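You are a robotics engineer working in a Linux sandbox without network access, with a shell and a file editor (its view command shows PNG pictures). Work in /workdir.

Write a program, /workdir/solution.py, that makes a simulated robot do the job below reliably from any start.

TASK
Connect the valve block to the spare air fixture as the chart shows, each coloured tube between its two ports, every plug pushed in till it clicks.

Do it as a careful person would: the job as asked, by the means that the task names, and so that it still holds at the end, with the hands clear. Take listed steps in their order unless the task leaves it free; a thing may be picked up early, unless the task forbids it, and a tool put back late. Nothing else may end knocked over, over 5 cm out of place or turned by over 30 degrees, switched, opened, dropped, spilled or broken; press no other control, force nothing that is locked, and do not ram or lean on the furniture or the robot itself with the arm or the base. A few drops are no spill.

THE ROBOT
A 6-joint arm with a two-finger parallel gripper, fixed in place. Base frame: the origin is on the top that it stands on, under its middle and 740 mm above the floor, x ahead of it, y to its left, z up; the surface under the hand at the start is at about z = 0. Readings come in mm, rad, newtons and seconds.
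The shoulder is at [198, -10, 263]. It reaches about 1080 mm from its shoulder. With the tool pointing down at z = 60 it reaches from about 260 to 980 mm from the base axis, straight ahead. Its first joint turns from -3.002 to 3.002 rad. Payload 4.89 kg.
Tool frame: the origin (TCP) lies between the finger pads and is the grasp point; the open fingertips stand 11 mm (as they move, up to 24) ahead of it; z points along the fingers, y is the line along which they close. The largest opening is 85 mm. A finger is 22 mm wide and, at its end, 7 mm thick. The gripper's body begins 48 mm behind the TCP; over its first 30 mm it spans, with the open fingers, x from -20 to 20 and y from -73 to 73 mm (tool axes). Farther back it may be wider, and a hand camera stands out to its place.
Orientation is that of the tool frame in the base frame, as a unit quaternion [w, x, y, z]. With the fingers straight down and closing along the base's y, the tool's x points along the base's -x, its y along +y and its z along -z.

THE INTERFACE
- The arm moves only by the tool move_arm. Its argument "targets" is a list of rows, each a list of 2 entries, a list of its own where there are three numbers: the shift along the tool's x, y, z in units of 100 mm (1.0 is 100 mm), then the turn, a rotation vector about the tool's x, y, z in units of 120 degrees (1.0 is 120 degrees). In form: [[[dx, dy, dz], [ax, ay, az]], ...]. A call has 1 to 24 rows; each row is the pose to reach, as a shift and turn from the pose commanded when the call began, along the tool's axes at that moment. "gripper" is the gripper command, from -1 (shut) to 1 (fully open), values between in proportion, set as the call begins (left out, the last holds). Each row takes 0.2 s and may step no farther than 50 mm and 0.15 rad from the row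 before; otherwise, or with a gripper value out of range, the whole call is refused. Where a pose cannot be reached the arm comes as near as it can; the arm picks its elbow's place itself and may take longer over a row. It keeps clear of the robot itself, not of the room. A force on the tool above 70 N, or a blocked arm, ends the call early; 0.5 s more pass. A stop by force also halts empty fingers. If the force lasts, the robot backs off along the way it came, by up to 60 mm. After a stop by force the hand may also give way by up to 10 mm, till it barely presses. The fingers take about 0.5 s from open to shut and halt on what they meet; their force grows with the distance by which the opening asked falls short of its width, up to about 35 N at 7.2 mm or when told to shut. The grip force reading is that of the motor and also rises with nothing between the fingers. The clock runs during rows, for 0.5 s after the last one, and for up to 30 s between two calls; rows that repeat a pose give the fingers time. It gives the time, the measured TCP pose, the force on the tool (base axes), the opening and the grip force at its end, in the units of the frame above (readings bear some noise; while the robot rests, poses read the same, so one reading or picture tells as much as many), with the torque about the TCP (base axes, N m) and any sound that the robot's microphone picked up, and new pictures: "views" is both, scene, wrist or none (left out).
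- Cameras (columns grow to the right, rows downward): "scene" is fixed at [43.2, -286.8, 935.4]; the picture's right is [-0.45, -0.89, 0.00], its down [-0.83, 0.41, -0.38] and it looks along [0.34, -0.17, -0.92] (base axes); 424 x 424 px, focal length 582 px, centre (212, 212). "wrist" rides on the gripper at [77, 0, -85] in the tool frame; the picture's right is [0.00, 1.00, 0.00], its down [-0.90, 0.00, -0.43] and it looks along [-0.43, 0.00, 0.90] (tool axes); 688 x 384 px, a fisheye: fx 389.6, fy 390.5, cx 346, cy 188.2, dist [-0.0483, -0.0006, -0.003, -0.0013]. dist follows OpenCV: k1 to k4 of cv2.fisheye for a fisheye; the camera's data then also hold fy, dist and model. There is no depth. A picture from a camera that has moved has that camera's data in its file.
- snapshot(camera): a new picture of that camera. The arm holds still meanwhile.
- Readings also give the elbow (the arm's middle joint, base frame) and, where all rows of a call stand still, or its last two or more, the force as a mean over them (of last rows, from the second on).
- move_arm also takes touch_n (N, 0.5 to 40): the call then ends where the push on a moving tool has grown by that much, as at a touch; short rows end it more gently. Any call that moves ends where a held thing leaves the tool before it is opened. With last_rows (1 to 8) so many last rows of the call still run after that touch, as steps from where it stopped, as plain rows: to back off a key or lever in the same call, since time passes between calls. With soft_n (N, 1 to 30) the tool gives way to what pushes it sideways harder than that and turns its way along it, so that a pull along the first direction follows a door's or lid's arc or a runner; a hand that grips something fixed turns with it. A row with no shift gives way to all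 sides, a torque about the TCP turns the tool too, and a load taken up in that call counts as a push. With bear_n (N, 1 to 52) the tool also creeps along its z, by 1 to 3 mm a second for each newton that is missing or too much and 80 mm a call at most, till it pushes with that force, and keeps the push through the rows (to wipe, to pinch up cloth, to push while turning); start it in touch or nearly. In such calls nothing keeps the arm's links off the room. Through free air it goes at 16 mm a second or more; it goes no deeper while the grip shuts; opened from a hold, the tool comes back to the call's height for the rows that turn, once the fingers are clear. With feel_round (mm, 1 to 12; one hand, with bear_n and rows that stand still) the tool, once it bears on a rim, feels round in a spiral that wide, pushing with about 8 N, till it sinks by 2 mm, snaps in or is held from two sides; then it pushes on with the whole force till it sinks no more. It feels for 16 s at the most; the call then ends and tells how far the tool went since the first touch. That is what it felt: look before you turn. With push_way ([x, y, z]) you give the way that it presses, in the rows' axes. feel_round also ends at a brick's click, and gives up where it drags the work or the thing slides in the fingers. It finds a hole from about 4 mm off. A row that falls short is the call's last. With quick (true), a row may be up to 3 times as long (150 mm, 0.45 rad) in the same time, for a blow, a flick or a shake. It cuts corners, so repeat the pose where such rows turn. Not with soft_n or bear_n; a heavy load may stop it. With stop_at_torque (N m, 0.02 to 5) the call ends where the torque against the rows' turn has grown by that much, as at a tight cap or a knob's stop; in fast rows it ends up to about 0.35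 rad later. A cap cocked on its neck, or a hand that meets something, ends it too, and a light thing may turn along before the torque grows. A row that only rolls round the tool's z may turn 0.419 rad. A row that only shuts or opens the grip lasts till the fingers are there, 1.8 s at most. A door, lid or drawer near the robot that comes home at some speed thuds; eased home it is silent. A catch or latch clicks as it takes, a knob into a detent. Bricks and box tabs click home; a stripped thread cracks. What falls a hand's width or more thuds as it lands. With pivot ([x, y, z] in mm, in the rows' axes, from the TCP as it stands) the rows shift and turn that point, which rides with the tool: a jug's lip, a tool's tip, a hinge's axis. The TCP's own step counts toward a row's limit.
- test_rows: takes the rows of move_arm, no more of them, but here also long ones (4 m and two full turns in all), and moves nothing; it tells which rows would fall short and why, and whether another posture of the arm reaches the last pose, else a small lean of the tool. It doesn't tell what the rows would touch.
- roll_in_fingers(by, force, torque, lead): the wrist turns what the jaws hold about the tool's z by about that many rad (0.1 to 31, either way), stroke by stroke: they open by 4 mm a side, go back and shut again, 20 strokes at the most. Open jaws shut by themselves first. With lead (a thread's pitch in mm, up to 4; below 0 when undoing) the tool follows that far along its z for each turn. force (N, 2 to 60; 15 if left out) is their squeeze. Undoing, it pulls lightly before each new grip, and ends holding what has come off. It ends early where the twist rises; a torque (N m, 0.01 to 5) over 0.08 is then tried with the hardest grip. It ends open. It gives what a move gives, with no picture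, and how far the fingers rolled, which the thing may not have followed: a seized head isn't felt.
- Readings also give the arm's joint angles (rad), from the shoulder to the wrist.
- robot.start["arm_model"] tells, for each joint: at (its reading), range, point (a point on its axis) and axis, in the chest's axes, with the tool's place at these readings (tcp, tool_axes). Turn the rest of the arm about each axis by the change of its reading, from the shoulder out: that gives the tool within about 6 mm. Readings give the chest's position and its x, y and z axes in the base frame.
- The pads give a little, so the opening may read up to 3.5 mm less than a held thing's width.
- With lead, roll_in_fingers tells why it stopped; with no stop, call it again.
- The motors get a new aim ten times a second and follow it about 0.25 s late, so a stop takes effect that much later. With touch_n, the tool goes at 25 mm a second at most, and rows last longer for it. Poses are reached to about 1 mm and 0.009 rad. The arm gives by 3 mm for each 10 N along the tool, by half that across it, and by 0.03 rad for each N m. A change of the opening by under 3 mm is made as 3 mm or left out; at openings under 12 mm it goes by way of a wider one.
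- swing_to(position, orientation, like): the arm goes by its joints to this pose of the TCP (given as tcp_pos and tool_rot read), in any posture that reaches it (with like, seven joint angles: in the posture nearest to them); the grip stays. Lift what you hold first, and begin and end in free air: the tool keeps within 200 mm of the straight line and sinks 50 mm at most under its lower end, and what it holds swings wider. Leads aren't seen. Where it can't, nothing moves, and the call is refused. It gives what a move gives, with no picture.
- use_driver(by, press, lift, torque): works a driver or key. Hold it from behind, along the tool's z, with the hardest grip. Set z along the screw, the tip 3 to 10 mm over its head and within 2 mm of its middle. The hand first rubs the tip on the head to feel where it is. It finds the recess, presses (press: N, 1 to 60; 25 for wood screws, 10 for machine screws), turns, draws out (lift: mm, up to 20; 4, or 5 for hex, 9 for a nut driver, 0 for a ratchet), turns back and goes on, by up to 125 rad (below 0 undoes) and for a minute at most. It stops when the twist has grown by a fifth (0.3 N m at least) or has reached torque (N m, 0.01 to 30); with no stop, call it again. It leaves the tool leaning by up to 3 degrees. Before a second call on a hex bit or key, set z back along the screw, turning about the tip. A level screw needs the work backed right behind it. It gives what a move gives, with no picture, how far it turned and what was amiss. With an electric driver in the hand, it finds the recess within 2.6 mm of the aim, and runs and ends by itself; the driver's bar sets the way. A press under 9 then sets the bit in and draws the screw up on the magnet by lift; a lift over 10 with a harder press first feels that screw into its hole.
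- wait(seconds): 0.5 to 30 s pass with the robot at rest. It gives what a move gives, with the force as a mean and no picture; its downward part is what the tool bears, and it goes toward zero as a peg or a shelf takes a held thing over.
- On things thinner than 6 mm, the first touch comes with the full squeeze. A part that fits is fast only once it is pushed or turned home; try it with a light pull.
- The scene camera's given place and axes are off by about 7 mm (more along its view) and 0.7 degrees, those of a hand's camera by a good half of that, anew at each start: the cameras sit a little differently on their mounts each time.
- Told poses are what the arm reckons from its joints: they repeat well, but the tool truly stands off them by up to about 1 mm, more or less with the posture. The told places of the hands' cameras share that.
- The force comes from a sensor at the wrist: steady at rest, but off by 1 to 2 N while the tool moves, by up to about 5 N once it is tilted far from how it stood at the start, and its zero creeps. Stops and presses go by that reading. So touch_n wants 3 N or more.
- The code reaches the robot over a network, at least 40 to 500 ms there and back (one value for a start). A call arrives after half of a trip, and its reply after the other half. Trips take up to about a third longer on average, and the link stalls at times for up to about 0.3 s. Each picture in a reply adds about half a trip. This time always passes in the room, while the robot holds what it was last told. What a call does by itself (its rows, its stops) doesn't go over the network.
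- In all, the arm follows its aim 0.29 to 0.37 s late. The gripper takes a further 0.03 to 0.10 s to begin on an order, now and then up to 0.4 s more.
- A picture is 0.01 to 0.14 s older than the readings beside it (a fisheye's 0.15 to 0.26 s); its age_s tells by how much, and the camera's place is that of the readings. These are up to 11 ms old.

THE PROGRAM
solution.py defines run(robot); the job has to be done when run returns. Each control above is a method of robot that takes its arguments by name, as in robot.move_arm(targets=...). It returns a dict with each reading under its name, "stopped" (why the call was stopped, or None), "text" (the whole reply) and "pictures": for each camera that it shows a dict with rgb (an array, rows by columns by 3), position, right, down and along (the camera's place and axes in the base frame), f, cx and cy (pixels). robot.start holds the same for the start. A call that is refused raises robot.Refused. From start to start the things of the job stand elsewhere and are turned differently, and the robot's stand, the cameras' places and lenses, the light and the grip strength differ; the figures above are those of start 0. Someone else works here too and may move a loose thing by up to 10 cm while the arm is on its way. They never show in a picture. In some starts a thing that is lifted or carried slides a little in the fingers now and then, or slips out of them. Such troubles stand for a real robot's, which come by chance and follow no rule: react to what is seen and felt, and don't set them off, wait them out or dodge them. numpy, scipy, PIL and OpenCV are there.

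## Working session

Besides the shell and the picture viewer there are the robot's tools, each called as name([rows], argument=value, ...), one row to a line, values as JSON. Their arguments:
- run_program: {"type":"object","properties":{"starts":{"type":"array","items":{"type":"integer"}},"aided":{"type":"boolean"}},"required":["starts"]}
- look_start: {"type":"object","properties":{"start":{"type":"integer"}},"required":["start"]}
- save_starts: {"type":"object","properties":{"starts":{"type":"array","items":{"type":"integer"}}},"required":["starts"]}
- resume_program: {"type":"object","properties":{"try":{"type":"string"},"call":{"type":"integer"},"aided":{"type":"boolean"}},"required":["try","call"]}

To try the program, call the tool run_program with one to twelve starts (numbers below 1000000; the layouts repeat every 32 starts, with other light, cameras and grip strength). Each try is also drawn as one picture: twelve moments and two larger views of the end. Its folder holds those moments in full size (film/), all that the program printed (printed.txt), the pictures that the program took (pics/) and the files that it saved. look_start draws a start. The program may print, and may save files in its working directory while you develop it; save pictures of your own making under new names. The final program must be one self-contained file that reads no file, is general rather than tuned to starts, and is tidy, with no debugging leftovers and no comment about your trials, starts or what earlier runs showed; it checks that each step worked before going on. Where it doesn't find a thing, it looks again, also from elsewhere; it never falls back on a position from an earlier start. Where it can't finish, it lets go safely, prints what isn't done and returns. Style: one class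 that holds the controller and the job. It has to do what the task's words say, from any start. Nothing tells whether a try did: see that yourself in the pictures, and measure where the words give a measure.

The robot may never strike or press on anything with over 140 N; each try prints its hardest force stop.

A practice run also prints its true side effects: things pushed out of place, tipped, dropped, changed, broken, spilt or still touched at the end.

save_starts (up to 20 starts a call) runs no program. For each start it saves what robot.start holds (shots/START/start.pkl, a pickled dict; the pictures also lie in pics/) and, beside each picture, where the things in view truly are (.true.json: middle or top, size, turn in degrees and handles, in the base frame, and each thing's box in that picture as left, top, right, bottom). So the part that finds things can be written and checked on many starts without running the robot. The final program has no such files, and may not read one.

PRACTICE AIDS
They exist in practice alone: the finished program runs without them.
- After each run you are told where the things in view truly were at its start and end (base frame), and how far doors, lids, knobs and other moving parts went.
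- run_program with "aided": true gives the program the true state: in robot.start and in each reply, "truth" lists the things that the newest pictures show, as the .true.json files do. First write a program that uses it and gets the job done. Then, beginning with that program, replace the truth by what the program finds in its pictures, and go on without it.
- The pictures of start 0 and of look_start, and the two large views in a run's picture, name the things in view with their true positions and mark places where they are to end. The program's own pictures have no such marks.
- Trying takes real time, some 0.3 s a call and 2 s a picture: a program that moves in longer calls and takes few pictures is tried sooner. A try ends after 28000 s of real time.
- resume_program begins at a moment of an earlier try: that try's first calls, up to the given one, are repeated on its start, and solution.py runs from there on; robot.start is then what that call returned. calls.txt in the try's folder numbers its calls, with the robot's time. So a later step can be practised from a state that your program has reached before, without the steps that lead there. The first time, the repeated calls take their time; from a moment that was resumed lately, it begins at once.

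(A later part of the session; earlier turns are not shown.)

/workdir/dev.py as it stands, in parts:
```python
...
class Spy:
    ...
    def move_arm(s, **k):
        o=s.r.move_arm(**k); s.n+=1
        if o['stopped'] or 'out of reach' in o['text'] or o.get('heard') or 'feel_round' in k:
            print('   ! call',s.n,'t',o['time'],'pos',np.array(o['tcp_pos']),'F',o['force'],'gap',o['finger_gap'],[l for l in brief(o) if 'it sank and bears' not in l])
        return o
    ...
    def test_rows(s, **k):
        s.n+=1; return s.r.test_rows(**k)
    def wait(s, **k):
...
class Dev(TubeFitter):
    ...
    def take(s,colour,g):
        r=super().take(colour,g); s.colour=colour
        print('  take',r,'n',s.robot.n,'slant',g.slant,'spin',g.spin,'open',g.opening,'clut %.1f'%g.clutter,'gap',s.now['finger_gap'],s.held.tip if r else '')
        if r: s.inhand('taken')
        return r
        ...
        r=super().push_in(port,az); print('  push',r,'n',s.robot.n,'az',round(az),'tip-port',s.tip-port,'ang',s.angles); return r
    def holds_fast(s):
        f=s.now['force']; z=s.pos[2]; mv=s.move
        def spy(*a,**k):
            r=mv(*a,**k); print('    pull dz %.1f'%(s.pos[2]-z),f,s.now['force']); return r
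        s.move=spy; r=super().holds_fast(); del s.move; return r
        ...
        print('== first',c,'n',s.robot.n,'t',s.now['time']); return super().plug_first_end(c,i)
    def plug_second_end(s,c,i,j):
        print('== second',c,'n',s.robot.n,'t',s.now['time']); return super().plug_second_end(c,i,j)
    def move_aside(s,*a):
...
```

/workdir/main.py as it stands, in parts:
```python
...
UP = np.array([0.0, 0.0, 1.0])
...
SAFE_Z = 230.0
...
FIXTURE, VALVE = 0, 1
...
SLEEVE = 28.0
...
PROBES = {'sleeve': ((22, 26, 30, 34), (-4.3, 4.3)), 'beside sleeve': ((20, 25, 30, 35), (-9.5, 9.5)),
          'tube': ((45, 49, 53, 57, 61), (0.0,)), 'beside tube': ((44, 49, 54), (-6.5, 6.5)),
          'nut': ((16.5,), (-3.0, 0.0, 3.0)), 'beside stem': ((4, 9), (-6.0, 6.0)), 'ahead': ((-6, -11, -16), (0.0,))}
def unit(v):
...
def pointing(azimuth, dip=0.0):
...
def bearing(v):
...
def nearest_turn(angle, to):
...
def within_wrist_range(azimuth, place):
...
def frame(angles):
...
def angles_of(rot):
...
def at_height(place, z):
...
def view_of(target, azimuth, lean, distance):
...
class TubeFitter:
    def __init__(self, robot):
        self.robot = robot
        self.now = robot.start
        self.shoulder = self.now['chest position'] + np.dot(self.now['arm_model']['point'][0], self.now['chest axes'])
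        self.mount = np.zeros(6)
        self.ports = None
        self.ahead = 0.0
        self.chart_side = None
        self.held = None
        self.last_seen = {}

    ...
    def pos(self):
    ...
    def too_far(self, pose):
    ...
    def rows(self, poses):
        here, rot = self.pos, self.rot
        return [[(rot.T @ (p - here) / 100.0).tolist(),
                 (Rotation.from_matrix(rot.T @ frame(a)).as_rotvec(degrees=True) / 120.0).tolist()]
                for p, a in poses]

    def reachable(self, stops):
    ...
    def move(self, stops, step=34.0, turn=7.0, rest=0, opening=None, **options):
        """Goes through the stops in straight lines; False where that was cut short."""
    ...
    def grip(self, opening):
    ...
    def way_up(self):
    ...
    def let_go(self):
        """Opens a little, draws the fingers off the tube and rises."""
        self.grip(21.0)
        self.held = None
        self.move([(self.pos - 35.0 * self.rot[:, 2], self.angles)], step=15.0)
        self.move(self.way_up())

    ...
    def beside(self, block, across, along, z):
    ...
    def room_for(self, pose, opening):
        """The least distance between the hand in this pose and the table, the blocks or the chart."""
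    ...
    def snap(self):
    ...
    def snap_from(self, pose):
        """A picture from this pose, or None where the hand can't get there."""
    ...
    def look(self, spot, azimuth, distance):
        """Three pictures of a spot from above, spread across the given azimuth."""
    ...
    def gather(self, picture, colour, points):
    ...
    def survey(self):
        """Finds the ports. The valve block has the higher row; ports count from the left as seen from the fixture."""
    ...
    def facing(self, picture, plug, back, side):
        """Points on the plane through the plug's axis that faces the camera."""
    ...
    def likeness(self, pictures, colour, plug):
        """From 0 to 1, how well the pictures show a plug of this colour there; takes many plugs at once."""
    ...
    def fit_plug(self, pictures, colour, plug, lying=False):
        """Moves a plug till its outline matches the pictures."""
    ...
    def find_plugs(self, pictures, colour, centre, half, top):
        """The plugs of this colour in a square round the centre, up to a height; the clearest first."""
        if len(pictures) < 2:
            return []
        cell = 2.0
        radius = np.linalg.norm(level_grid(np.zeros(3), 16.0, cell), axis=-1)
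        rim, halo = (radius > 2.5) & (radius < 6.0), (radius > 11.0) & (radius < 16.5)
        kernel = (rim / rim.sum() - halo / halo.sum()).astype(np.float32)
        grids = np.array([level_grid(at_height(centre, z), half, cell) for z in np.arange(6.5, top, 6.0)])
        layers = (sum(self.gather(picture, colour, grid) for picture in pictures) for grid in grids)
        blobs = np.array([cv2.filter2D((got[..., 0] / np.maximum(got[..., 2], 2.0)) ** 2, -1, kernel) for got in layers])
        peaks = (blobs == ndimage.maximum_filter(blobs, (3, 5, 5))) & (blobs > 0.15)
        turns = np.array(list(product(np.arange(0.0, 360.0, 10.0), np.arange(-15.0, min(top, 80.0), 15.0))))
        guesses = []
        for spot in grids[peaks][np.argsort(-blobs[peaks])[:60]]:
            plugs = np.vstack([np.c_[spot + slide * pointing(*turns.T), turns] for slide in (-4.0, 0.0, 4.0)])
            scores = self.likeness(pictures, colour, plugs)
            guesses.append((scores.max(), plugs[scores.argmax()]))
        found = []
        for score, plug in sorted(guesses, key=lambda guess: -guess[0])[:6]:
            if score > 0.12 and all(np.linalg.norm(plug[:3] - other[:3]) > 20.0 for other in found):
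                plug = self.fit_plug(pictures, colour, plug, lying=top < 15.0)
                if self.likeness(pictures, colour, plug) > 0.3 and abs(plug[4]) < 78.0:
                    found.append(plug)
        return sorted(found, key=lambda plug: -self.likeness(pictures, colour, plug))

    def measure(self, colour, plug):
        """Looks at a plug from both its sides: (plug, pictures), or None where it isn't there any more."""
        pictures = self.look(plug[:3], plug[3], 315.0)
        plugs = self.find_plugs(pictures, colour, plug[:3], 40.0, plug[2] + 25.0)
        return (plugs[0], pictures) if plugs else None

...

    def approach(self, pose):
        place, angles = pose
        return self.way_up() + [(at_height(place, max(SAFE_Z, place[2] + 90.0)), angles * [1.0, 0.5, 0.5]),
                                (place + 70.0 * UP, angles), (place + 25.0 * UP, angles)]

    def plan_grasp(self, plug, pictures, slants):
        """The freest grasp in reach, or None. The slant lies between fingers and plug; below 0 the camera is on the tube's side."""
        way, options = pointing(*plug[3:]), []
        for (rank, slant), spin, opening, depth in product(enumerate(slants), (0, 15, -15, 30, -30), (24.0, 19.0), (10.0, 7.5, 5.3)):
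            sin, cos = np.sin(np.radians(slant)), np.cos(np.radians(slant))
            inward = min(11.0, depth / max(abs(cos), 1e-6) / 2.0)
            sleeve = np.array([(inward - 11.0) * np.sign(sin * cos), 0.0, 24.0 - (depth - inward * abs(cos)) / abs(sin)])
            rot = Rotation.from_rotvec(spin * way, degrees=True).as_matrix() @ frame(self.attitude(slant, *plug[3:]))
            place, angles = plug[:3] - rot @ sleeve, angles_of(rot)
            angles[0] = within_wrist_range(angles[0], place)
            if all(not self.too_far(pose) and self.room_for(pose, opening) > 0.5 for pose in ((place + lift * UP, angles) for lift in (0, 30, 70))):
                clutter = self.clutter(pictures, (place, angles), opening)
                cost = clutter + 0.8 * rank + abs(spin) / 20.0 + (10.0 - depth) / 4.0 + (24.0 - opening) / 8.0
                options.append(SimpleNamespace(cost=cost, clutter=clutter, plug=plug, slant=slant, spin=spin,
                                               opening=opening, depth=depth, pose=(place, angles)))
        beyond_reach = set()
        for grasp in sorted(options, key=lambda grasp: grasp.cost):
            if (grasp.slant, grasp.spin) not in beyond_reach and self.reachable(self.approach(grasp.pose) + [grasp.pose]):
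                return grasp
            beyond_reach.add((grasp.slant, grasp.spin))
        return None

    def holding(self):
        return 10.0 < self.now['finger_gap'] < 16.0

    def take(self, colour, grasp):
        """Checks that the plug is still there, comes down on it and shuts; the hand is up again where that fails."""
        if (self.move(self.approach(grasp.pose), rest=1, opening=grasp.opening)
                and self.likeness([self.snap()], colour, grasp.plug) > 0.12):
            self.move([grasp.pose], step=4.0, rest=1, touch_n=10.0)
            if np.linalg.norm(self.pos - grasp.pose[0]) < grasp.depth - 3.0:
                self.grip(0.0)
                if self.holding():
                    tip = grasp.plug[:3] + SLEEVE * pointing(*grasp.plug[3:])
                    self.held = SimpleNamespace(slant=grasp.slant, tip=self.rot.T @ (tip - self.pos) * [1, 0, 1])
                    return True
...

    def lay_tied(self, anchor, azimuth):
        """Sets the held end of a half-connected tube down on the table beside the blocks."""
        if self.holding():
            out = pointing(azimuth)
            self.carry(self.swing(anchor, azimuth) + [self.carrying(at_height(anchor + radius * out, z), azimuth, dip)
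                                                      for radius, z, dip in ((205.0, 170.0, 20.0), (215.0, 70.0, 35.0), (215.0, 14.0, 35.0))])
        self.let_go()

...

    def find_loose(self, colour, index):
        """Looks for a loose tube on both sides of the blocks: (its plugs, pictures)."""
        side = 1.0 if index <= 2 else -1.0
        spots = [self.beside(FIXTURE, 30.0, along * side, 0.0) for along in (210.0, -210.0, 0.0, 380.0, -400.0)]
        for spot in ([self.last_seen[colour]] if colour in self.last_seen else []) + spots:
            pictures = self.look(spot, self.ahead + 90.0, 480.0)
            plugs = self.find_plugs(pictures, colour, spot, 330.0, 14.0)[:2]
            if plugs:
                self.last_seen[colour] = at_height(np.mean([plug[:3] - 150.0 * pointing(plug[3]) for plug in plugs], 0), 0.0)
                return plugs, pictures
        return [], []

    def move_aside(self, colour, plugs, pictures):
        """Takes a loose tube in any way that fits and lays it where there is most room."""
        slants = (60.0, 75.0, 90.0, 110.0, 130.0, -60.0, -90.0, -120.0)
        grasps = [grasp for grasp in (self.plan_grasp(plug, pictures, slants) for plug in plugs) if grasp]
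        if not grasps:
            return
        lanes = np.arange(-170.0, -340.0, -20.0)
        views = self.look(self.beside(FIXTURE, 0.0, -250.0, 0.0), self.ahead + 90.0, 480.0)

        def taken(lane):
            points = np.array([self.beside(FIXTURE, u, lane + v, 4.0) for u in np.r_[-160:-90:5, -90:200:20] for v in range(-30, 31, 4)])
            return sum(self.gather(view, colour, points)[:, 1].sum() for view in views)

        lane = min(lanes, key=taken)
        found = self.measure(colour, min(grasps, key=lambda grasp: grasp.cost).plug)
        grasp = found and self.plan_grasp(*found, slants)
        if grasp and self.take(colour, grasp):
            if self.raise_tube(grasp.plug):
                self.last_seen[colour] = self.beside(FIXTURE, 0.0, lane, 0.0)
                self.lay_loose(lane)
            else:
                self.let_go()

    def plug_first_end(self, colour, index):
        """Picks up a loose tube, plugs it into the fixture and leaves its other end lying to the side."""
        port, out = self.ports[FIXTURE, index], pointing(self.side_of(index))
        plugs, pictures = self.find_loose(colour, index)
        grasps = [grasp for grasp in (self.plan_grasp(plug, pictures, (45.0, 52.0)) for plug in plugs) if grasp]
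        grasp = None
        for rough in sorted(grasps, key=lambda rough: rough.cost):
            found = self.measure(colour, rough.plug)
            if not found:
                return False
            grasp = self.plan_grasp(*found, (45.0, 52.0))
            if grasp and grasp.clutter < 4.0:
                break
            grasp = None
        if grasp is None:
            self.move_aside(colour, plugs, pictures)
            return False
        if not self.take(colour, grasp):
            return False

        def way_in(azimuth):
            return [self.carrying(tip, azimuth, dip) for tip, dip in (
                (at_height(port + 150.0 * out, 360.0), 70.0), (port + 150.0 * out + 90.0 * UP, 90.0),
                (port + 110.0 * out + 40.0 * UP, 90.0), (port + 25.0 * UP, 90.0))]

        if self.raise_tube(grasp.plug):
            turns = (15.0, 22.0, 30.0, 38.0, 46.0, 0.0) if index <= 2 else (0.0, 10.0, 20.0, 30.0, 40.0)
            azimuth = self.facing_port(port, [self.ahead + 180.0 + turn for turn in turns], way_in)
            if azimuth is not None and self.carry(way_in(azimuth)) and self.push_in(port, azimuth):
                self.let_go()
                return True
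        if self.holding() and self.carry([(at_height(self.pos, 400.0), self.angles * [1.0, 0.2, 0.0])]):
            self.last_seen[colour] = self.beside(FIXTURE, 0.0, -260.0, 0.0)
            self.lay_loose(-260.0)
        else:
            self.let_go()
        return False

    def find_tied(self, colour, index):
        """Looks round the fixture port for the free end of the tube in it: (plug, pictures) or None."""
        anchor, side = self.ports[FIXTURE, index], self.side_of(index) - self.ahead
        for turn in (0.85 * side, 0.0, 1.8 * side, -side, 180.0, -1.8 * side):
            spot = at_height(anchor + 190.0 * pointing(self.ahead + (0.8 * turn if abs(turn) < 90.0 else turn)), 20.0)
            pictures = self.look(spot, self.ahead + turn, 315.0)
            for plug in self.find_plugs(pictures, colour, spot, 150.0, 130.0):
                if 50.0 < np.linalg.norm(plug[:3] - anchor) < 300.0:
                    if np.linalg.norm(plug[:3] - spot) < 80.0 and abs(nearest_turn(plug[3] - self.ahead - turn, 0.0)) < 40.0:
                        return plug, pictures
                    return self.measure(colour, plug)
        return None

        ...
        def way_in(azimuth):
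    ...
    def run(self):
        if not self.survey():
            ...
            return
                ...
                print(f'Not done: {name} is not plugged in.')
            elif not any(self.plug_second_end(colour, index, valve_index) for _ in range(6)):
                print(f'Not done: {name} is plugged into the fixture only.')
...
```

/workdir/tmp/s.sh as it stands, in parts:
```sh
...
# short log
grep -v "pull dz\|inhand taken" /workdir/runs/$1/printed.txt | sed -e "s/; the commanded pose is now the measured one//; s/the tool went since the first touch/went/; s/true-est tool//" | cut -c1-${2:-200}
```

```bash
cd /workdir && head -5 runs/015_start0/printed.txt | cut -c1-1800
```

```text
{'at': [-1.6448, 0.21834, 0.0, 1.75004, 1.96803, 1.57097, -1.64497], 'range': [[-2.96706, 2.96706], [-1.65806, 1.95477], [0.0, 0.0], [0.03491, 2.86234], [-1.15192, 4.76475], [-2.96706, 2.96706], [-3.05433, 3.05433]], 'point': [[60.0, 0.0, 0.0], [197.6, -10.2, 0.0], [197.6, -10.2, 0.0], [60.2, -92.3, 414.9], [33.4, -452.8, 263.2], [160.1, -462.2, 263.2], [152.7, -561.8, 163.2]], 'axis': [[0.0, 0.0, 1.0], [0.9973, -0.074, 0.0], [0.0, 0.0, 0.0], [0.9973, -0.074, 0.0], [-0.9973, 0.074, 0.0], [0.074, 0.9973, 0.0003], [-0.0001, 0.0003, -1.0]], 'slides': [False, False, False, False, False, False, False], 'tcp': [152.7, -561.8, 21.1], 'tool_axes': [[-1.0, -0.0001, 0.0001], [-0.0001, 1.0, 0.0003], [-0.0001, 0.0003, -1.0]]}
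[ 281.9 -697.   397.5] [-9.7 -9.1  0.3] [-1.499, 0.52, 0.0, 1.045, 1.6, 1.415, 1.815]
('far', 1) [16, 10, 6] ['would fall short: row 9, 10, 11, 12, 13, 14, 15, 16 (row 9: joint 6 at its end (1 is at the shoulder); short by 15.0 mm and 1.972 rad; another posture of the arm reaches the last pose)']
('far', 3) [15, 9, 6] ['would fall short: row 9, 10, 11, 12, 13, 14, 15 (row 9: joint 6 at its end (1 is at the shoulder); short by 4.0 mm and 1.745 rad; another posture of the arm reaches the last pose)']
[ 308.6 -600.   420.2] [180.    5.    0.2] [-1.419, 0.323, 0.0, 1.264, 1.604, 1.485, -1.419]
```

```bash
cd /workdir && grep -h "! call\|push \|take \|^==" runs/013_start3/printed.txt | sed -e "s/; the commanded pose is now the measured one//; s/the tool went since the first touch/went/" | cut -c1-190 | head -90; echo; grep -h "left the tool" runs/012_start1/printed.txt runs/013_start0/printed.txt | cut -c1-200
```

```text
== first white n 16 t 35.2
  take True n 39 slant 52.0 spin 0 open 24.0 clut 0.0 gap 14.0 [14.8 -0.  37.7]
   ! call 55 t 93.9 pos [ 259.  -546.    73.8] F [1.7, -0.4, 1.1] gap 14.0 ['went: [-1.1, -0.2, -13.4]', 'heard: snap']
  push True n 57 az 180 tip-port [  1.2  -0.8 -12.9] ang [180.   55.1   0. ]
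== second white n 60 t 102.4
== second white n 74 t 124.4
== second white n 106 t 149.9
== second white n 121 t 172.7
== second white n 154 t 200.4
== second white n 175 t 231.0
== first red n 207 t 253.9
  take True n 231 slant 45.0 spin 0 open 24.0 clut 0.0 gap 14.0 [12.5  0.  39.6]
   ! call 241 t 305.6 pos [ 261.2 -515.5   75. ] F [1.6, 0.0, 1.3] gap 14.0 ['went: [-1.3, -1.0, -13.9]', 'heard: snap']
  push True n 243 az 195 tip-port [  1.4  -0.2 -13.5] ang [195.4  48.6  -0.5]
== second red n 246 t 313.9
  take True n 259 slant 35.0 spin 0 open 24.0 clut 0.0 gap 13.7 [11.1  0.  38.3]
   ! call 267 t 352.8 pos [ 399.9 -469.7   79.6] F [-1.3, 0.6, -1.3] gap 13.7 ['went: [2.0, 0.3, -10.6]', 'heard: snap']
  push True n 269 az 15 tip-port [ -0.1  -0.2 -14.1] ang [15.5 38.2  0.7]
== first yellow n 272 t 360.8
  take True n 293 slant 45.0 spin 0 open 24.0 clut 0.3 gap 14.0 [12.3  0.  40.4]
   ! call 303 t 410.5 pos [ 260.  -479.5   78.5] F [1.8, -1.8, -6.7] gap 14.0 ['went: [-0.8, -0.2, -9.2]']
   ! call 304 t 414.0 pos [ 259.  -480.3   72.7] F [1.1, -0.5, 1.5] gap 14.0 ['went: [-0.6, -0.6, -5.0]', 'heard: snap']
  push True n 306 az 195 tip-port [  4.5   0.8 -12.7] ang [194.3  56.7  -1.8]
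== second yellow n 309 t 422.2
  take True n 322 slant 35.0 spin 0 open 24.0 clut 0.0 gap 13.7 [11.2 -0.  37.9]
   ! call 331 t 464.2 pos [ 400.3 -549.    80.1] F [0.1, -0.4, -0.1] gap 12.1 ['went: [1.7, -0.5, -10.2]', 'heard: snap']
  push True n 333 az -15 tip-port [  0.9  -0.3 -13.8] ang [-14.5  37.5   0.2]
== first blue n 336 t 471.8
  take True n 356 slant 45.0 spin 0 open 24.0 clut 0.0 gap 14.0 [11.8 -0.  40.2]
   ! call 366 t 523.7 pos [ 259.1 -582.3   79.5] F [2.7, 0.1, 0.9] gap 14.0 ['went: [-1.3, -0.4, -6.6]']
   ! call 367 t 541.1 pos [ 259.  -582.4   77.7] F [6.9, 1.7, 7.3] gap 14.0 ['went: [0.0, -0.3, -2.0]']
   ! call 368 t 542.5 pos [ 259.  -582.4   79. ] F [4.2, 1.6, 4.1] gap 14.0 ['stopped in row 4: the force on the tool changed by as much as was asked; the commanded pose now lies on the ro']
   ! call 371 t 549.8 pos [ 259.  -581.6   79.7] F [2.0, 0.8, 2.1] gap 14.0 ['went: [-1.3, -0.2, -6.7]']
   ! call 372 t 567.2 pos [ 259.2 -581.9   77.3] F [4.6, 2.8, 6.5] gap 14.0 ['went: [0.2, -0.3, -2.2]']
   ! call 373 t 568.9 pos [ 258.9 -581.7   81.6] F [1.0, 2.2, 6.2] gap 14.0 ['stopped in row 5: the force on the tool changed by as much as was asked; the commanded pose now lies on the ro']
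   ! call 376 t 576.5 pos [ 259.  -582.3   75.1] F [2.3, -0.2, 1.2] gap 14.0 ['went: [-1.5, -0.5, -11.4]', 'heard: snap']
  push True n 378 az 180 tip-port [  1.   -0.8 -13.5] ang [179.9  48.7  -0.4]
== second blue n 381 t 585.1
  take True n 407 slant 35.0 spin -15 open 24.0 clut 0.0 gap 14.0 [11.2 -0.  38.7]
   ! call 416 t 631.2 pos [ 398.7 -505.5   86.3] F [-2.1, 0.5, 0.6] gap 14.0 ['went: [1.5, 0.4, -5.1]']
   ! call 417 t 648.4 pos [ 399.  -505.8   86.1] F [-3.3, 1.8, 7.1] gap 14.0 ['went: [0.2, -0.2, -0.2]']
   ! call 421 t 656.3 pos [ 398.6 -505.8   86.3] F [-1.3, 0.2, 0.7] gap 14.0 ['went: [1.2, 0.2, -5.0]']
   ! call 422 t 673.7 pos [ 398.9 -506.    86.1] F [-3.9, 5.5, 7.7] gap 14.0 ['went: [0.2, -0.1, -0.2]']
   ! call 426 t 682.4 pos [ 398.8 -505.9   86.3] F [-1.0, -0.2, 1.3] gap 14.0 ['went: [0.4, 0.4, -7.6]']
   ! call 427 t 699.6 pos [ 399.  -506.4   86.2] F [-3.1, 4.3, 5.1] gap 14.0 ['went: [0.1, -0.4, 0.0]']
   ! call 431 t 707.3 pos [ 398.6 -505.6   86.8] F [-2.1, 1.0, 0.9] gap 14.0 ['went: [0.7, 0.5, -7.0]']
   ! call 432 t 724.5 pos [ 398.6 -505.8   86.7] F [0.2, 2.7, 6.9] gap 14.0 ['went: [-0.2, -0.2, -0.1]']
  push False n 433 az 15 tip-port [-1.6 -1.5  7.1] ang [14.7 36.7 -0.3]
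== second blue n 438 t 741.8
  take True n 450 slant 35.0 spin 0 open 24.0 clut 0.0 gap 13.7 [11.2  0.  38.1]
   ! call 459 t 779.9 pos [ 398.8 -505.8   86.3] F [-1.0, 1.0, 0.7] gap 13.7 ['went: [1.3, 0.3, -4.7]']
   ! call 460 t 797.3 pos [ 399.3 -505.8   86. ] F [-0.7, 4.6, 6.9] gap 13.3 ['went: [0.4, 0.0, -0.3]']
   ! call 464 t 804.9 pos [ 399.5 -505.5   86.4] F [-1.1, 0.7, -0.3] gap 12.5 ['went: [1.6, 0.2, -7.2]']
   ! call 465 t 822.3 pos [ 399.4 -505.4   86.3] F [1.7, 5.4, 6.1] gap 12.5 ['went: [-0.1, 0.1, -0.1]']
   ! call 469 t 833.0 pos [ 400.4 -505.    85.7] F [-1.2, 1.5, 0.5] gap 12.5 ['went: [2.5, 1.1, -5.8]']
   ! call 470 t 850.2 pos [ 400.5 -505.2   85.6] F [-0.9, 3.9, 6.8] gap 12.1 ['went: [0.0, -0.2, -0.1]']
   ! call 474 t 859.9 pos [ 400.  -505.5   86. ] F [-1.5, 1.5, 0.1] gap 12.1 ['went: [2.3, 0.8, -5.3]']
   ! call 475 t 877.3 pos [ 399.9 -505.4   85.8] F [0.4, 3.7, 4.5] gap 12.1 ['went: [-0.2, 0.1, -0.1]']
  push False n 476 az 15 tip-port [-1.3 -0.4  7.6] ang [14.3 39.  -0.3]
== second blue n 481 t 894.3
   ! call 492 t 909.4 pos [ 420.3 -723.    53.5] F [0.0, 0.2, 0.1] gap 24.2 ['out of reach, approached as far as the arm can: row 3 (row 3: joint 6 at its end (1 is at the shoulder); short']
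  take False n 493 slant 35.0 spin 0 open 24.0 clut 0.0 gap 24.2 
== second blue n 493 t 911.5
   ! call 504 t 926.9 pos [ 421.5 -723.3   41.8] F [-0.3, 0.8, 0.6] gap 24.6 ['out of reach, approached as far as the arm can: row 6 (row 6: joint 6 at its end (1 is at the shoulder); short'
  take False n 505 slant 35.0 spin 0 open 24.0 clut 0.0 gap 24.6 
== second blue n 505 t 928.9
   ! call 516 t 944.1 pos [ 421.1 -722.7   45.4] F [0.3, 0.5, 0.9] gap 24.2 ['out of reach, approached as far as the arm can: row 5 (row 5: joint 6 at its end (1 is at the shoulder); short']
  take False n 517 slant 35.0 spin 0 open 24.0 clut 0.0 gap 24.2 
== second blue n 517 t 946.1
   ! call 528 t 961.3 pos [ 421.7 -723.8   49.2] F [-0.3, 0.7, 0.4] gap 24.2 ['out of reach, approached as far as the arm can: row 4 (row 4: joint 6 at its end (1 is at the shoulder); short'
  take False n 529 slant 35.0 spin 0 open 24.0 clut 0.0 gap 24.2 
== first black n 529 t 963.3
  take True n 551 slant 45.0 spin 0 open 24.0 clut 0.0 gap 14.0 [12.2 -0.  40.2]
== first black n 566 t 1021.2
  take True n 587 slant 45.0 spin 0 open 24.0 clut 0.0 gap 14.0 [12.   0.  40.1]
   ! call 598 t 1078.0 pos [ 260.1 -618.1   75.1] F [1.2, 0.3, 1.1] gap 14.0 ['went: [-1.2, -0.7, -11.1]', 'heard: snap']
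  push True n 600 az 180 tip-port [  1.7  -0.5 -13.8] ang [179.8  48.6  -0.7]
== second black n 603 t 1086.3
== second black n 635 t 1122.5
  take False n 648 slant 35.0 spin -30 open 24.0 clut 0.0 gap 24.2 
== second black n 648 t 1144.1
  take False n 661 slant 35.0 spin -30 open 24.0 clut 0.0 gap 24.2 
== second black n 661 t 1161.7
  take False n 674 slant 35.0 spin -30 open 24.0 clut 0.0 gap 24.2 
== second black n 674 t 1179.3
  take False n 685 slant 35.0 spin -15 open 24.0 clut 0.0 gap 24.6 
== second black n 685 t 1196.3
  take False n 698 slant 35.0 spin -30 open 24.0 clut 0.0 gap 24.2 

   ! call 736 t 1429.0 pos [ 207.  -597.5  163.1] F [1.1, 0.5, 1.4] gap 0.0 ['stopped in row 7: the held thing left the tool; the commanded pose is now the measured one']
```

```bash
cd /workdir && sed -n 520,545p main.py; sed -n 46,53p runs/013_start0/calls.txt | cut -c1-400
```

```text
                                (place + 70.0 * UP, angles), (place + 25.0 * UP, angles)]

    def plan_grasp(self, plug, pictures, slants):
        """The freest grasp in reach, or None. The slant lies between fingers and plug; below 0 the camera is on the tube's side."""
        way, options = pointing(*plug[3:]), []
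        for (rank, slant), spin, opening, depth in product(enumerate(slants), (0, 15, -15, 30, -30), (24.0, 19.0), (10.0, 7.5, 5.3)):
            sin, cos = np.sin(np.radians(slant)), np.cos(np.radians(slant))
            inward = min(11.0, depth / max(abs(cos), 1e-6) / 2.0)
            sleeve = np.array([(inward - 11.0) * np.sign(sin * cos), 0.0, 24.0 - (depth - inward * abs(cos)) / abs(sin)])
            rot = Rotation.from_rotvec(spin * way, degrees=True).as_matrix() @ frame(self.attitude(slant, *plug[3:]))
            place, angles = plug[:3] - rot @ sleeve, angles_of(rot)
            angles[0] = within_wrist_range(angles[0], place)
            if all(not self.too_far(pose) and self.room_for(pose, opening) > 0.5 for pose in ((place + lift * UP, angles) for lift in (0, 30, 70))):
                clutter = self.clutter(pictures, (place, angles), opening)
                cost = clutter + 0.8 * rank + abs(spin) / 20.0 + (10.0 - depth) / 4.0 + (24.0 - opening) / 8.0
                options.append(SimpleNamespace(cost=cost, clutter=clutter, plug=plug, slant=slant, spin=spin,
                                               opening=opening, depth=depth, pose=(place, angles)))
        beyond_reach = set()
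        for grasp in sorted(options, key=lambda grasp: grasp.cost):
            if (grasp.slant, grasp.spin) not in beyond_reach and self.reachable(self.approach(grasp.pose) + [grasp.pose]):
                return grasp
            beyond_reach.add((grasp.slant, grasp.spin))
        return None

    def holding(self):
        return 10.0 < self.now['finger_gap'] < 16.0
46 97.5 s snapshot
47 99.5 s move_arm
48 101.6 s move_arm
49 107.8 s move_arm
50 109.7 s move_arm
51 111.2 s move_arm
52 113.4 s move_arm
53 115.2 s move_arm
```

```bash
cd /workdir && ls runs/013_start0/pics | grep -c png; grep -n snapshot runs/013_start0/calls.txt | awk '{print NR, $1}' | awk -F'[ :]' '$2>=615 && $2<=625'; grep -n snapshot runs/013_start3/calls.txt | awk '{print NR, $1}' | awk -F'[ :]' '$2>=640 && $2<=650';  ls runs/013_start0/pics | sed -n '1,6p;290,300p'
```

```text
203
141 616:616
142 618:618
143 621:621
144 625:625
150 640:640
151 642:642
152 647:647
000_scene.json
000_scene.png
000_wrist.json
000_wrist.png
003_wrist.json
003_wrist.png
679_wrist.png
684_wrist.json
684_wrist.png
686_wrist.json
686_wrist.png
688_wrist.json
688_wrist.png
691_wrist.json
691_wrist.png
693_wrist.json
693_wrist.png
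```

```bash
cd /workdir && a=$(ls runs/013_start0/pics/*wrist.png | sed -n 144p); b=$(ls runs/013_start3/pics/*wrist.png | sed -n 153p); echo $a $b; python3 tmp/m.py tmp/a.png 2 1 $a $b
```

```text
runs/013_start0/pics/679_wrist.png runs/013_start3/pics/703_wrist.png
```

View /workdir/tmp/a.png

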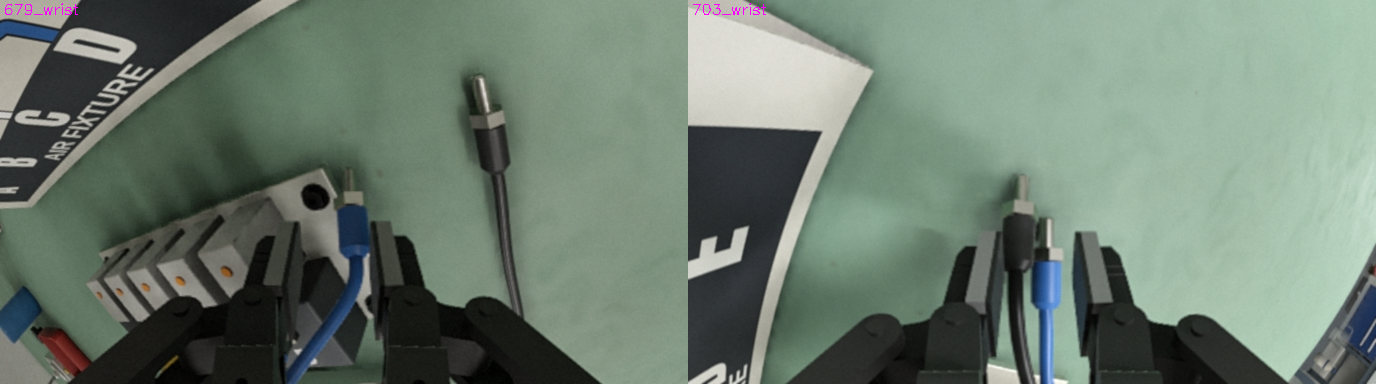

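```bash
cd /workdir && cp main.py tmp/main_v1.py && python3 - <<'EOF'
s=open('main.py').read()
def rep(a,b,n=1):
    global s
    assert s.count(a)>=1,a
    s=s.replace(a,b) if n==0 else s.replace(a,b,n)

rep('''        here, rot = self.pos, self.rot
        return [[(rot.T @ (p - here) / 100.0).tolist(),
                 (Rotation.from_matrix(rot.T @ frame(a)).as_rotvec(degrees=True) / 120.0).tolist()]
                for p, a in poses]
''','''        here, rot, turn, rows = self.pos, self.rot, np.zeros(3), []
        for place, angles in poses:
            short = Rotation.from_matrix(rot.T @ frame(angles)).as_rotvec(degrees=True)
            long = short - 360.0 * unit(short + 1e-9)
            turn = short if np.linalg.norm(short - turn) < np.linalg.norm(long - turn) else long
            rows.append([(rot.T @ (place - here) / 100.0).tolist(), (turn / 120.0).tolist()])
        return rows
''')

i=s.index("        found = []\n        for score, plug in sorted(guesses"); j=s.index("    def measure(")
s=s[:i]+'''        tried, found = [], []
        for score, guess in sorted(guesses, key=lambda guess: -guess[0])[:8]:
            if score > 0.12 and all(np.linalg.norm(guess[:3] - other[:3]) > 12.0 for other in tried):
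                plug = self.fit_plug(pictures, colour, guess, lying=top < 15.0)
                tried += [guess, plug]
                found.append((self.likeness(pictures, colour, plug), plug))
        plugs = []
        for score, plug in sorted(found, key=lambda fit: -fit[0]):
            if score > 0.35 and abs(plug[4]) < 80.0 and all(np.linalg.norm(plug[:3] - other[:3]) > 12.0 for other in plugs):
                plugs.append(plug)
        return plugs

'''+s[j:]

i=s.index("    def approach(self, pose):"); j=s.index("    def find_loose(")
s=s[:i]+'''    def approach(self, pose):
        """The way down to a grasp, ending where the plug is about to pass between the fingers."""
        place, angles = pose
        across = frame(angles)[:, 1]
        hover = place + 25.0 * unit(UP - across[2] * across)
        return self.way_up() + [(at_height(hover, max(SAFE_Z, place[2] + 90.0)), angles * [1.0, 0.5, 0.5]),
                                (hover + 45.0 * UP, angles), (hover, angles)]

    def plan_grasp(self, plug, pictures, slants, tied=False):
        """The freest grasp in reach, or None. The slant lies between fingers and plug; below 0 the camera is on the tube's side."""
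        options, skews = [], (0.0, 12.0, -12.0, 22.0) if tied else (0.0,)
        for (rank, slant), spin, skew, opening, depth in product(enumerate(slants), (0, 15, -15, 30, -30), skews, (24.0, 19.0), (10.0, 7.5, 5.3)):
            sin, cos = np.sin(np.radians(slant)), np.cos(np.radians(slant))
            inward = min(11.0, depth / max(abs(cos), 1e-6) / 2.0)
            sleeve = np.array([(inward - 11.0) * np.sign(sin * cos), 0.0, 24.0 - (depth - inward * abs(cos)) / abs(sin)])
            azimuth = nearest_turn(plug[3], self.ahead) + skew
            way, unspun = pointing(azimuth, plug[4]), self.attitude(slant, azimuth, plug[4])
            rot = Rotation.from_rotvec(spin * way, degrees=True).as_matrix() @ frame(unspun)
            place, angles = plug[:3] - rot @ sleeve, angles_of(rot)
            angles[0] = within_wrist_range(angles[0], place)
            if (tied and abs(angles[0] - unspun[0]) > 180.0) or (skew and opening < 24.0):
                continue
            if all(not self.too_far(pose) and self.room_for(pose, opening) > 0.5 for pose in self.approach((place, angles))[-2:] + [(place, angles)]):
                clutter = self.clutter(pictures, (place, angles), opening)
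                cost = clutter + 0.8 * rank + abs(spin) / 20.0 + abs(skew) / 10.0 + (10.0 - depth) / 4.0 + (24.0 - opening) / 8.0
                options.append(SimpleNamespace(cost=cost, clutter=clutter, plug=plug, slant=slant, kind=(slant, spin, skew), opening=opening,
                                               depth=depth, pose=(place, angles), tip=plug[:3] + SLEEVE * way))
        beyond_reach = set()
        for grasp in sorted(options, key=lambda grasp: grasp.cost):
            if grasp.kind not in beyond_reach and self.reachable(self.approach(grasp.pose) + [grasp.pose]):
                return grasp
            beyond_reach.add(grasp.kind)
        return None

    def holding(self):
        return 10.0 < self.now['finger_gap'] < 16.0

    def still_there(self, colour, plug):
        picture = self.snap()
        back, side = (g.ravel() for g in np.meshgrid(*PROBES['sleeve']))
        own, _, seen = self.gather(picture, colour, self.facing(picture, plug, back, side)).sum(0)
        return own >= 0.25 * seen

    def take(self, colour, grasp):
        """Checks that the plug is still there, comes down on it and shuts; the hand is up again where that fails."""
        way = self.approach(grasp.pose)
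        if self.move(way, rest=1, opening=grasp.opening) and self.still_there(colour, grasp.plug):
            self.move([grasp.pose], step=4.0, rest=1, touch_n=10.0)
            if np.linalg.norm(self.pos - grasp.pose[0]) < grasp.depth - 3.0:
                self.grip(0.0)
                if self.holding():
                    self.held = SimpleNamespace(slant=grasp.slant, tip=self.rot.T @ (grasp.tip - self.pos) * [1, 0, 1])
                    return True
                self.grip(grasp.opening)
            self.move(way[-1:], step=10.0)
        self.move(self.way_up())
        return False

    @staticmethod
    def attitude(slant, azimuth, dip):
        lean = dip + abs(slant) - 90.0
        return np.array([azimuth, lean, 0.0] if slant > 0 else [azimuth + 180.0, -lean, 0.0])

    @property
    def tip(self):
        return self.pos + self.rot @ self.held.tip

    @property
    def heading(self):
        return self.angles[0] - 180.0 * (self.held.slant < 0)

    def carrying(self, tip, azimuth, dip):
        """The hand pose that puts the held plug's tip there, pointing that way."""
        angles = self.attitude(self.held.slant, azimuth, dip)
        return tip - frame(angles) @ self.held.tip, angles

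    def carry(self, stops, step=20.0):
        return self.holding() and self.move(stops, step=step) and self.holding()

    def put_down(self):
        """Lowers the held plug till it is just over whatever lies below, and lets go."""
        if self.holding() and self.tip[2] > 25.0:
            self.move([self.carrying(at_height(self.tip, 14.0), self.heading, 0.0)], step=5.0, touch_n=5.0)
        self.let_go()

    def raise_tube(self):
        """Peels a loose tube off the table till it hangs from the held plug."""
        tip, azimuth, upright = self.tip, self.heading, 90.0 - abs(self.held.slant)
        back = -pointing(azimuth)
        routes = [[self.carrying(tip + 40.0 * UP, azimuth, 0.0), self.carrying(tip + 120.0 * UP + 0.3 * run * back, azimuth, 0.3 * upright),
                   self.carrying(at_height(tip + run * back, 360.0), azimuth, 0.8 * upright)] for run in (120.0, 40.0, -40.0)]
        return self.carry(next(filter(self.reachable, routes), routes[0]), step=25.0)

    # ---- plugging in

    def facing_port(self, port, azimuths, way_in):
        """The first of the hand's azimuths at which it can come in, push and draw back."""
        for azimuth in azimuths:
            place, angles = self.carrying(port - 15.0 * UP, azimuth, 90.0)
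            back = place - 35.0 * frame(angles)[:, 2]
            if self.reachable(way_in(azimuth) + [(place, angles + [0.0, 5.0, 0.0]), (back, angles + [0.0, 5.0, 0.0])]):
                return azimuth
        return None

    def press(self, force, rows=3, **options):
        """Pushes the held plug straight down; tells whether it clicked."""
        self.now = self.robot.move_arm(targets=[[[0, 0, 0], [0, 0, 0]]] * rows, push_way=(self.rot.T @ -UP).tolist(), bear_n=force, **options)
        return 'snap' in str(self.now.get('heard'))

    def holds_fast(self, unloaded):
        """Tries the plug with a light pull, given what the force sensor reads with the plug free."""
        start = self.pos[2]
        while self.holding() and unloaded - self.now['force'][2] < 4.0 and self.pos[2] < start + 10.0:
            if not self.move([(self.pos + 2.5 * UP, self.angles)], rest=3):
                break
        return self.holding() and unloaded - self.now['force'][2] >= 4.0

    def push_in(self, port, azimuth):
        """Feels the held plug into the port and pushes till it clicks."""
        aim, spiral = port, 4.0
        for _ in range(4):
            if not self.holding() or not self.move([self.carrying(aim + 10.0 * UP, azimuth, 90.0)], step=6.0, rest=2):
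                break
            unloaded = self.now['force'][2]
            self.move([self.carrying(aim + 1.5 * UP, azimuth, 90.0)], step=3.0, rest=1, touch_n=5.0)
            clicked = self.press(20.0, feel_round=spiral)
            went = np.array(self.now.get('the tool went since the first touch', np.zeros(3)), float)
            slid = np.linalg.norm(went[:2])
            if not clicked and went[2] < -3.0 and slid < 4.0:
                clicked = any(self.holding() and self.press(force, rows=8) for force in (26.0, 34.0))
            if clicked and self.holds_fast(unloaded):
                return True
            if went[2] < -3.0 and slid > 3.5:
                # The tip has dropped off the collar's rim, so the bore lies a collar's radius back.
                aim = aim + went * [1, 1, 0] * (1.0 - 8.3 / slid)
            elif not -11.5 < went[2] < -3.0:
                spiral = 7.0
            self.move([(self.pos + max(port[2] + 10.0 - self.tip[2], 5.0) * UP, self.angles)], step=3.0)
        return not self.holding() and self.push_standing(port, azimuth)

    def round_plug(self, port, azimuth):
        """The way to put the open fingers round the sleeve of a plug that stands in this port."""
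        angles = np.array([azimuth, 38.0, 0.0])
        place = port + 19.0 * UP - frame(angles) @ [-5.0, 0.0, 15.0]
        outside = place - 45.0 * frame(angles)[:, 2]
        return self.way_up() + [(at_height(outside, SAFE_Z), angles), (outside, angles), (place, angles)]

    def push_standing(self, port, azimuth):
        """Takes hold again of a plug that was left standing in the port, if there is one, and pushes it home."""
        self.let_go()
        way = self.round_plug(port, azimuth)
        if not (self.move(way[:-1]) and self.move(way[-1:], step=4.0, rest=2, touch_n=10.0)):
            return False
        unloaded = self.now['force'][2]
        self.grip(0.0)
        if self.holding():
            self.press(26.0, rows=10)
        seated = self.holds_fast(unloaded)
        self.grip(21.0)
        return seated

    def side_of(self, index):
        """The azimuth in which the loose end of a tube in this fixture port is to lie."""
        return self.ahead + (55.0, 58.0, 66.0, -52.0, -42.0)[index]

    def lay_loose(self, colour, lane):
        """Lays the hanging tube straight along a line on the table, the held plug last."""
        azimuth = self.ahead + np.copysign(180.0, self.held.slant)
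        start, end = self.beside(FIXTURE, 130.0, lane, 330.0), self.beside(FIXTURE, -150.0, lane, 12.0)
        stops = [(start, 0.8 * (90.0 - abs(self.held.slant))), (at_height(0.5 * (start + end), 150.0), 0.0), (end + 15.0 * UP, 0.0), (end, 0.0)]
        self.carry([self.carrying(tip, azimuth, dip) for tip, dip in stops])
        self.last_seen[colour] = self.beside(FIXTURE, 0.0, lane, 0.0)
        self.put_down()

    def lay_tied(self, anchor, azimuth):
        """Sets the held end of a half-connected tube down on the table beside the blocks."""
        if self.holding():
            out = pointing(azimuth)
            self.carry(self.swing(anchor, azimuth) + [self.carrying(at_height(anchor + radius * out, z), azimuth, dip)
                                                      for radius, z, dip in ((205.0, 170.0, 20.0), (215.0, 70.0, 35.0), (215.0, 14.0, 35.0))])
        self.put_down()

    def swing(self, anchor, azimuth):
        """The way up and round the tube's plugged end, over the tubes that are connected."""
        start = nearest_turn(bearing(self.tip - anchor), self.ahead)
        stops = [(0.0, 205.0, 170.0, 20.0)] + [(part, 175.0, 250.0, 0.0) for part in np.linspace(0.0, 1.0, 5)]
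        return [(self.pos + 60.0 * UP, self.angles)] + [
            self.carrying(at_height(anchor + radius * pointing(start + part * (azimuth - start)), z), self.heading + part * (azimuth - self.heading), dip)
            for part, radius, z, dip in stops]

    def steer_tube(self, index):
        """Runs the open fingers up a tube from its fixture port and turns it towards the free table at the side."""
        port, side = self.ports[FIXTURE, index], self.side_of(index)
        way = self.round_plug(port, self.ahead + 180.0)
        if self.move(way[:-1], opening=22.0) and self.move(way[-1:], step=4.0, touch_n=10.0):
            stops = [(self.ahead, -8.0, 45.0, 35.0), (self.ahead, 15.0, 65.0, 25.0), (self.ahead, 35.0, 72.0, 15.0)]
            stops += [(turn, 38.0, 68.0, 10.0) for turn in np.linspace(self.ahead, side + 0.25 * (side - self.ahead), 4)]
            self.move([(port + radius * pointing(turn) + z * UP, np.array([turn + 180.0, lean, 0.0])) for turn, radius, z, lean in stops],
                      step=8.0, turn=5.0, rest=2)
        self.let_go()

'''+s[j:]

rep('''            if self.raise_tube(grasp.plug):
                self.last_seen[colour] = self.beside(FIXTURE, 0.0, lane, 0.0)
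                self.lay_loose(lane)
            else:
                self.let_go()
''','''            if self.raise_tube():
                self.lay_loose(colour, lane)
            else:
                self.put_down()
''')
rep('''        if self.raise_tube(grasp.plug):
            turns = (15.0, 22.0, 30.0, 38.0, 46.0, 0.0) if index <= 2 else (0.0, 10.0, 20.0, 30.0, 40.0)
''','''        if self.raise_tube():
            turns = ((15.0, 15.0, 25.0, -18.0, -15.0)[index] + more for more in (0.0, 8.0, -8.0, 16.0, -16.0, 24.0, -24.0, 32.0))
''')
rep('''            self.last_seen[colour] = self.beside(FIXTURE, 0.0, -260.0, 0.0)
            self.lay_loose(-260.0)
        else:
            self.let_go()
''','''            self.lay_loose(colour, -240.0)
        else:
            self.put_down()
''')
i=s.index("    def find_tied("); j=s.index("        if not self.take(colour, grasp):\n            return False\n        line, span")
s=s[:i]+'''    def find_tied(self, colour, index, all_round):
        """Looks round the fixture port for the free end of the tube in it: (plug, pictures) or None."""
        anchor, side = self.ports[FIXTURE, index], self.side_of(index) - self.ahead
        for turn in (side, 0.0) + (1.8 * side, -side, 180.0, -1.8 * side) * all_round:
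            spot = at_height(anchor + 200.0 * pointing(self.ahead + (0.8 * turn if abs(turn) < 90.0 else turn)), 20.0)
            pictures = self.look(spot, self.ahead + turn, 315.0)
            for plug in self.find_plugs(pictures, colour, spot, 150.0, 130.0):
                offset = plug[:3] - anchor
                if 90.0 < np.linalg.norm(offset[:2]) < 280.0 and pointing(*plug[3:]) @ pointing(bearing(offset)) > -0.3:
                    close = np.linalg.norm(plug[:3] - spot) < 80.0 and abs(nearest_turn(plug[3] - self.ahead - turn, 0.0)) < 40.0
                    found = (plug, pictures) if close else self.measure(colour, plug)
                    if found and self.likeness(found[1], colour, found[0]) > 0.45:
                        return found
        return None

    def plug_second_end(self, colour, index, valve_index, attempt):
        """Takes the free end of a tube that sits in the fixture and arches it over into the valve block."""
        anchor, port = self.ports[FIXTURE, index], self.ports[VALVE, valve_index]
        rest = self.ahead + 0.8 * (self.side_of(index) - self.ahead)
        found = self.find_tied(colour, index, all_round=attempt >= 2)
        grasp = found and self.plan_grasp(*found, (35.0, 28.0), tied=True)
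        if not grasp or grasp.clutter > 10.0 + 5.0 * attempt:
            grasp = found and attempt % 2 and self.plan_grasp(*found, (50.0, 70.0, 90.0, -70.0, -90.0), tied=True)
            if grasp and self.take(colour, grasp):
                self.lay_tied(anchor, rest)
            else:
                self.steer_tube(index)
            return False
'''+s[j:]
rep("self.plug_second_end(colour, index, valve_index) for _ in range(6))","self.plug_second_end(colour, index, valve_index, attempt) for attempt in range(8))")
rep("        self.held = None\n        self.move([(self.pos - 35.0","        self.move([(self.pos - 35.0")
open('main.py','w').write(s)

d=open('dev.py').read()
d=d.replace("'spin',g.spin,","'kind',g.kind,'depth',g.depth,")
i=d.index("    def holds_fast(s):"); j=d.index("    def plug_first_end")
d=d[:i]+'''    def holds_fast(s,u):
        f=s.now['force'][2]; z=s.pos[2]; r=super().holds_fast(u); print('    pull dz %.1f'%(s.pos[2]-z),u,f,s.now['force'][2],r); return r
    def push_standing(s,*a):
        r=super().push_standing(*a); print('  STANDING',r); return r
    def steer_tube(s,*a):
        print('  STEER'); return super().steer_tube(*a)
    def still_there(s,*a):
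        r=super().still_there(*a)
        if not r: print('  NOT THERE',s.robot.n,[t['centre'] for t in s.robot.truth or [] if t['name']==a[0]+' plug'])
        return r
'''+d[j:]
d=d.replace("def plug_second_end(s,c,i,j):","def plug_second_end(s,c,i,j,k):").replace("super().plug_second_end(c,i,j)","super().plug_second_end(c,i,j,k)")
d=d.replace("'feel_round' in k","'bear_n' in k")
d=d.replace("""        s.n+=1; return s.r.test_rows(**k)""","""        s.n+=1; o=s.r.test_rows(**k); s.last=o['text']; return o""")
d=d.replace("    def lay_tied(","""    def facing_port(s,port,azs,w):
        r=super().facing_port(port,azs,w)
        if r!=azs[0]: print('  FACING',r,s.robot.last[:200])
        return r
    def lay_tied(""")
open('dev.py','w').write(d)
EOF
cat > tmp/e2.py <<'EOF'

class Exp(Dev):
    def where(s,tag,colour,index):
        a=s.ports[0,index]
        p=s.snap_from(view_of(s.ports.mean((0,1))+[30,0,0],s.ahead+90,-12.,420.))
        T=[t for t in p['truth'] if t['name']==colour+' plug' and np.linalg.norm(t['centre']-a)>30]
        print('WHERE',tag,'n',s.robot.n,[(t['centre'],t.get('tilt'),'az %.0f r %.0f'%(bearing(t['centre']-a),np.linalg.norm((t['centre']-a)[:2]))) for t in T])
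        cv2.imwrite(f'w_{s.robot.n:03d}_{tag}.png',p['rgb'][...,::-1])
    def dropat(s,colour,index,az):
        f=s.find_tied(colour,index,True); g=f and s.plan_grasp(*f,(35.,28.),tied=True)
        if g and s.take(colour,g):
            s.carry(s.swing(s.ports[0,index],az)); s.grip(30.); s.move([(s.pos+40*UP,s.angles)],rest=4)
    def run(s):
        s.survey(); s.chart_side=-7.
        s.plug_first_end('white',2); s.where('landed','white',2)
        s.dropat('white',2,-20.); s.where('dropped','white',2)
        s.steer_tube(2); s.where('steered','white',2)
        s.steer_tube(2); s.where('steered2','white',2)
        s.plug_second_end('white',2,4,0)
        s.plug_first_end('blue',3); s.where('landed','blue',3)
        s.dropat('blue',3,25.); s.where('dropped','blue',3)
        s.steer_tube(3); s.where('steered','blue',3)
        s.steer_tube(3); s.where('steered2','blue',3)
def run(robot):
    Exp(Spy(robot)).run()
EOF
cat main.py dev.py tmp/e2.py > solution.py; python3 -c "import solution"
```

```text
(no output)
```

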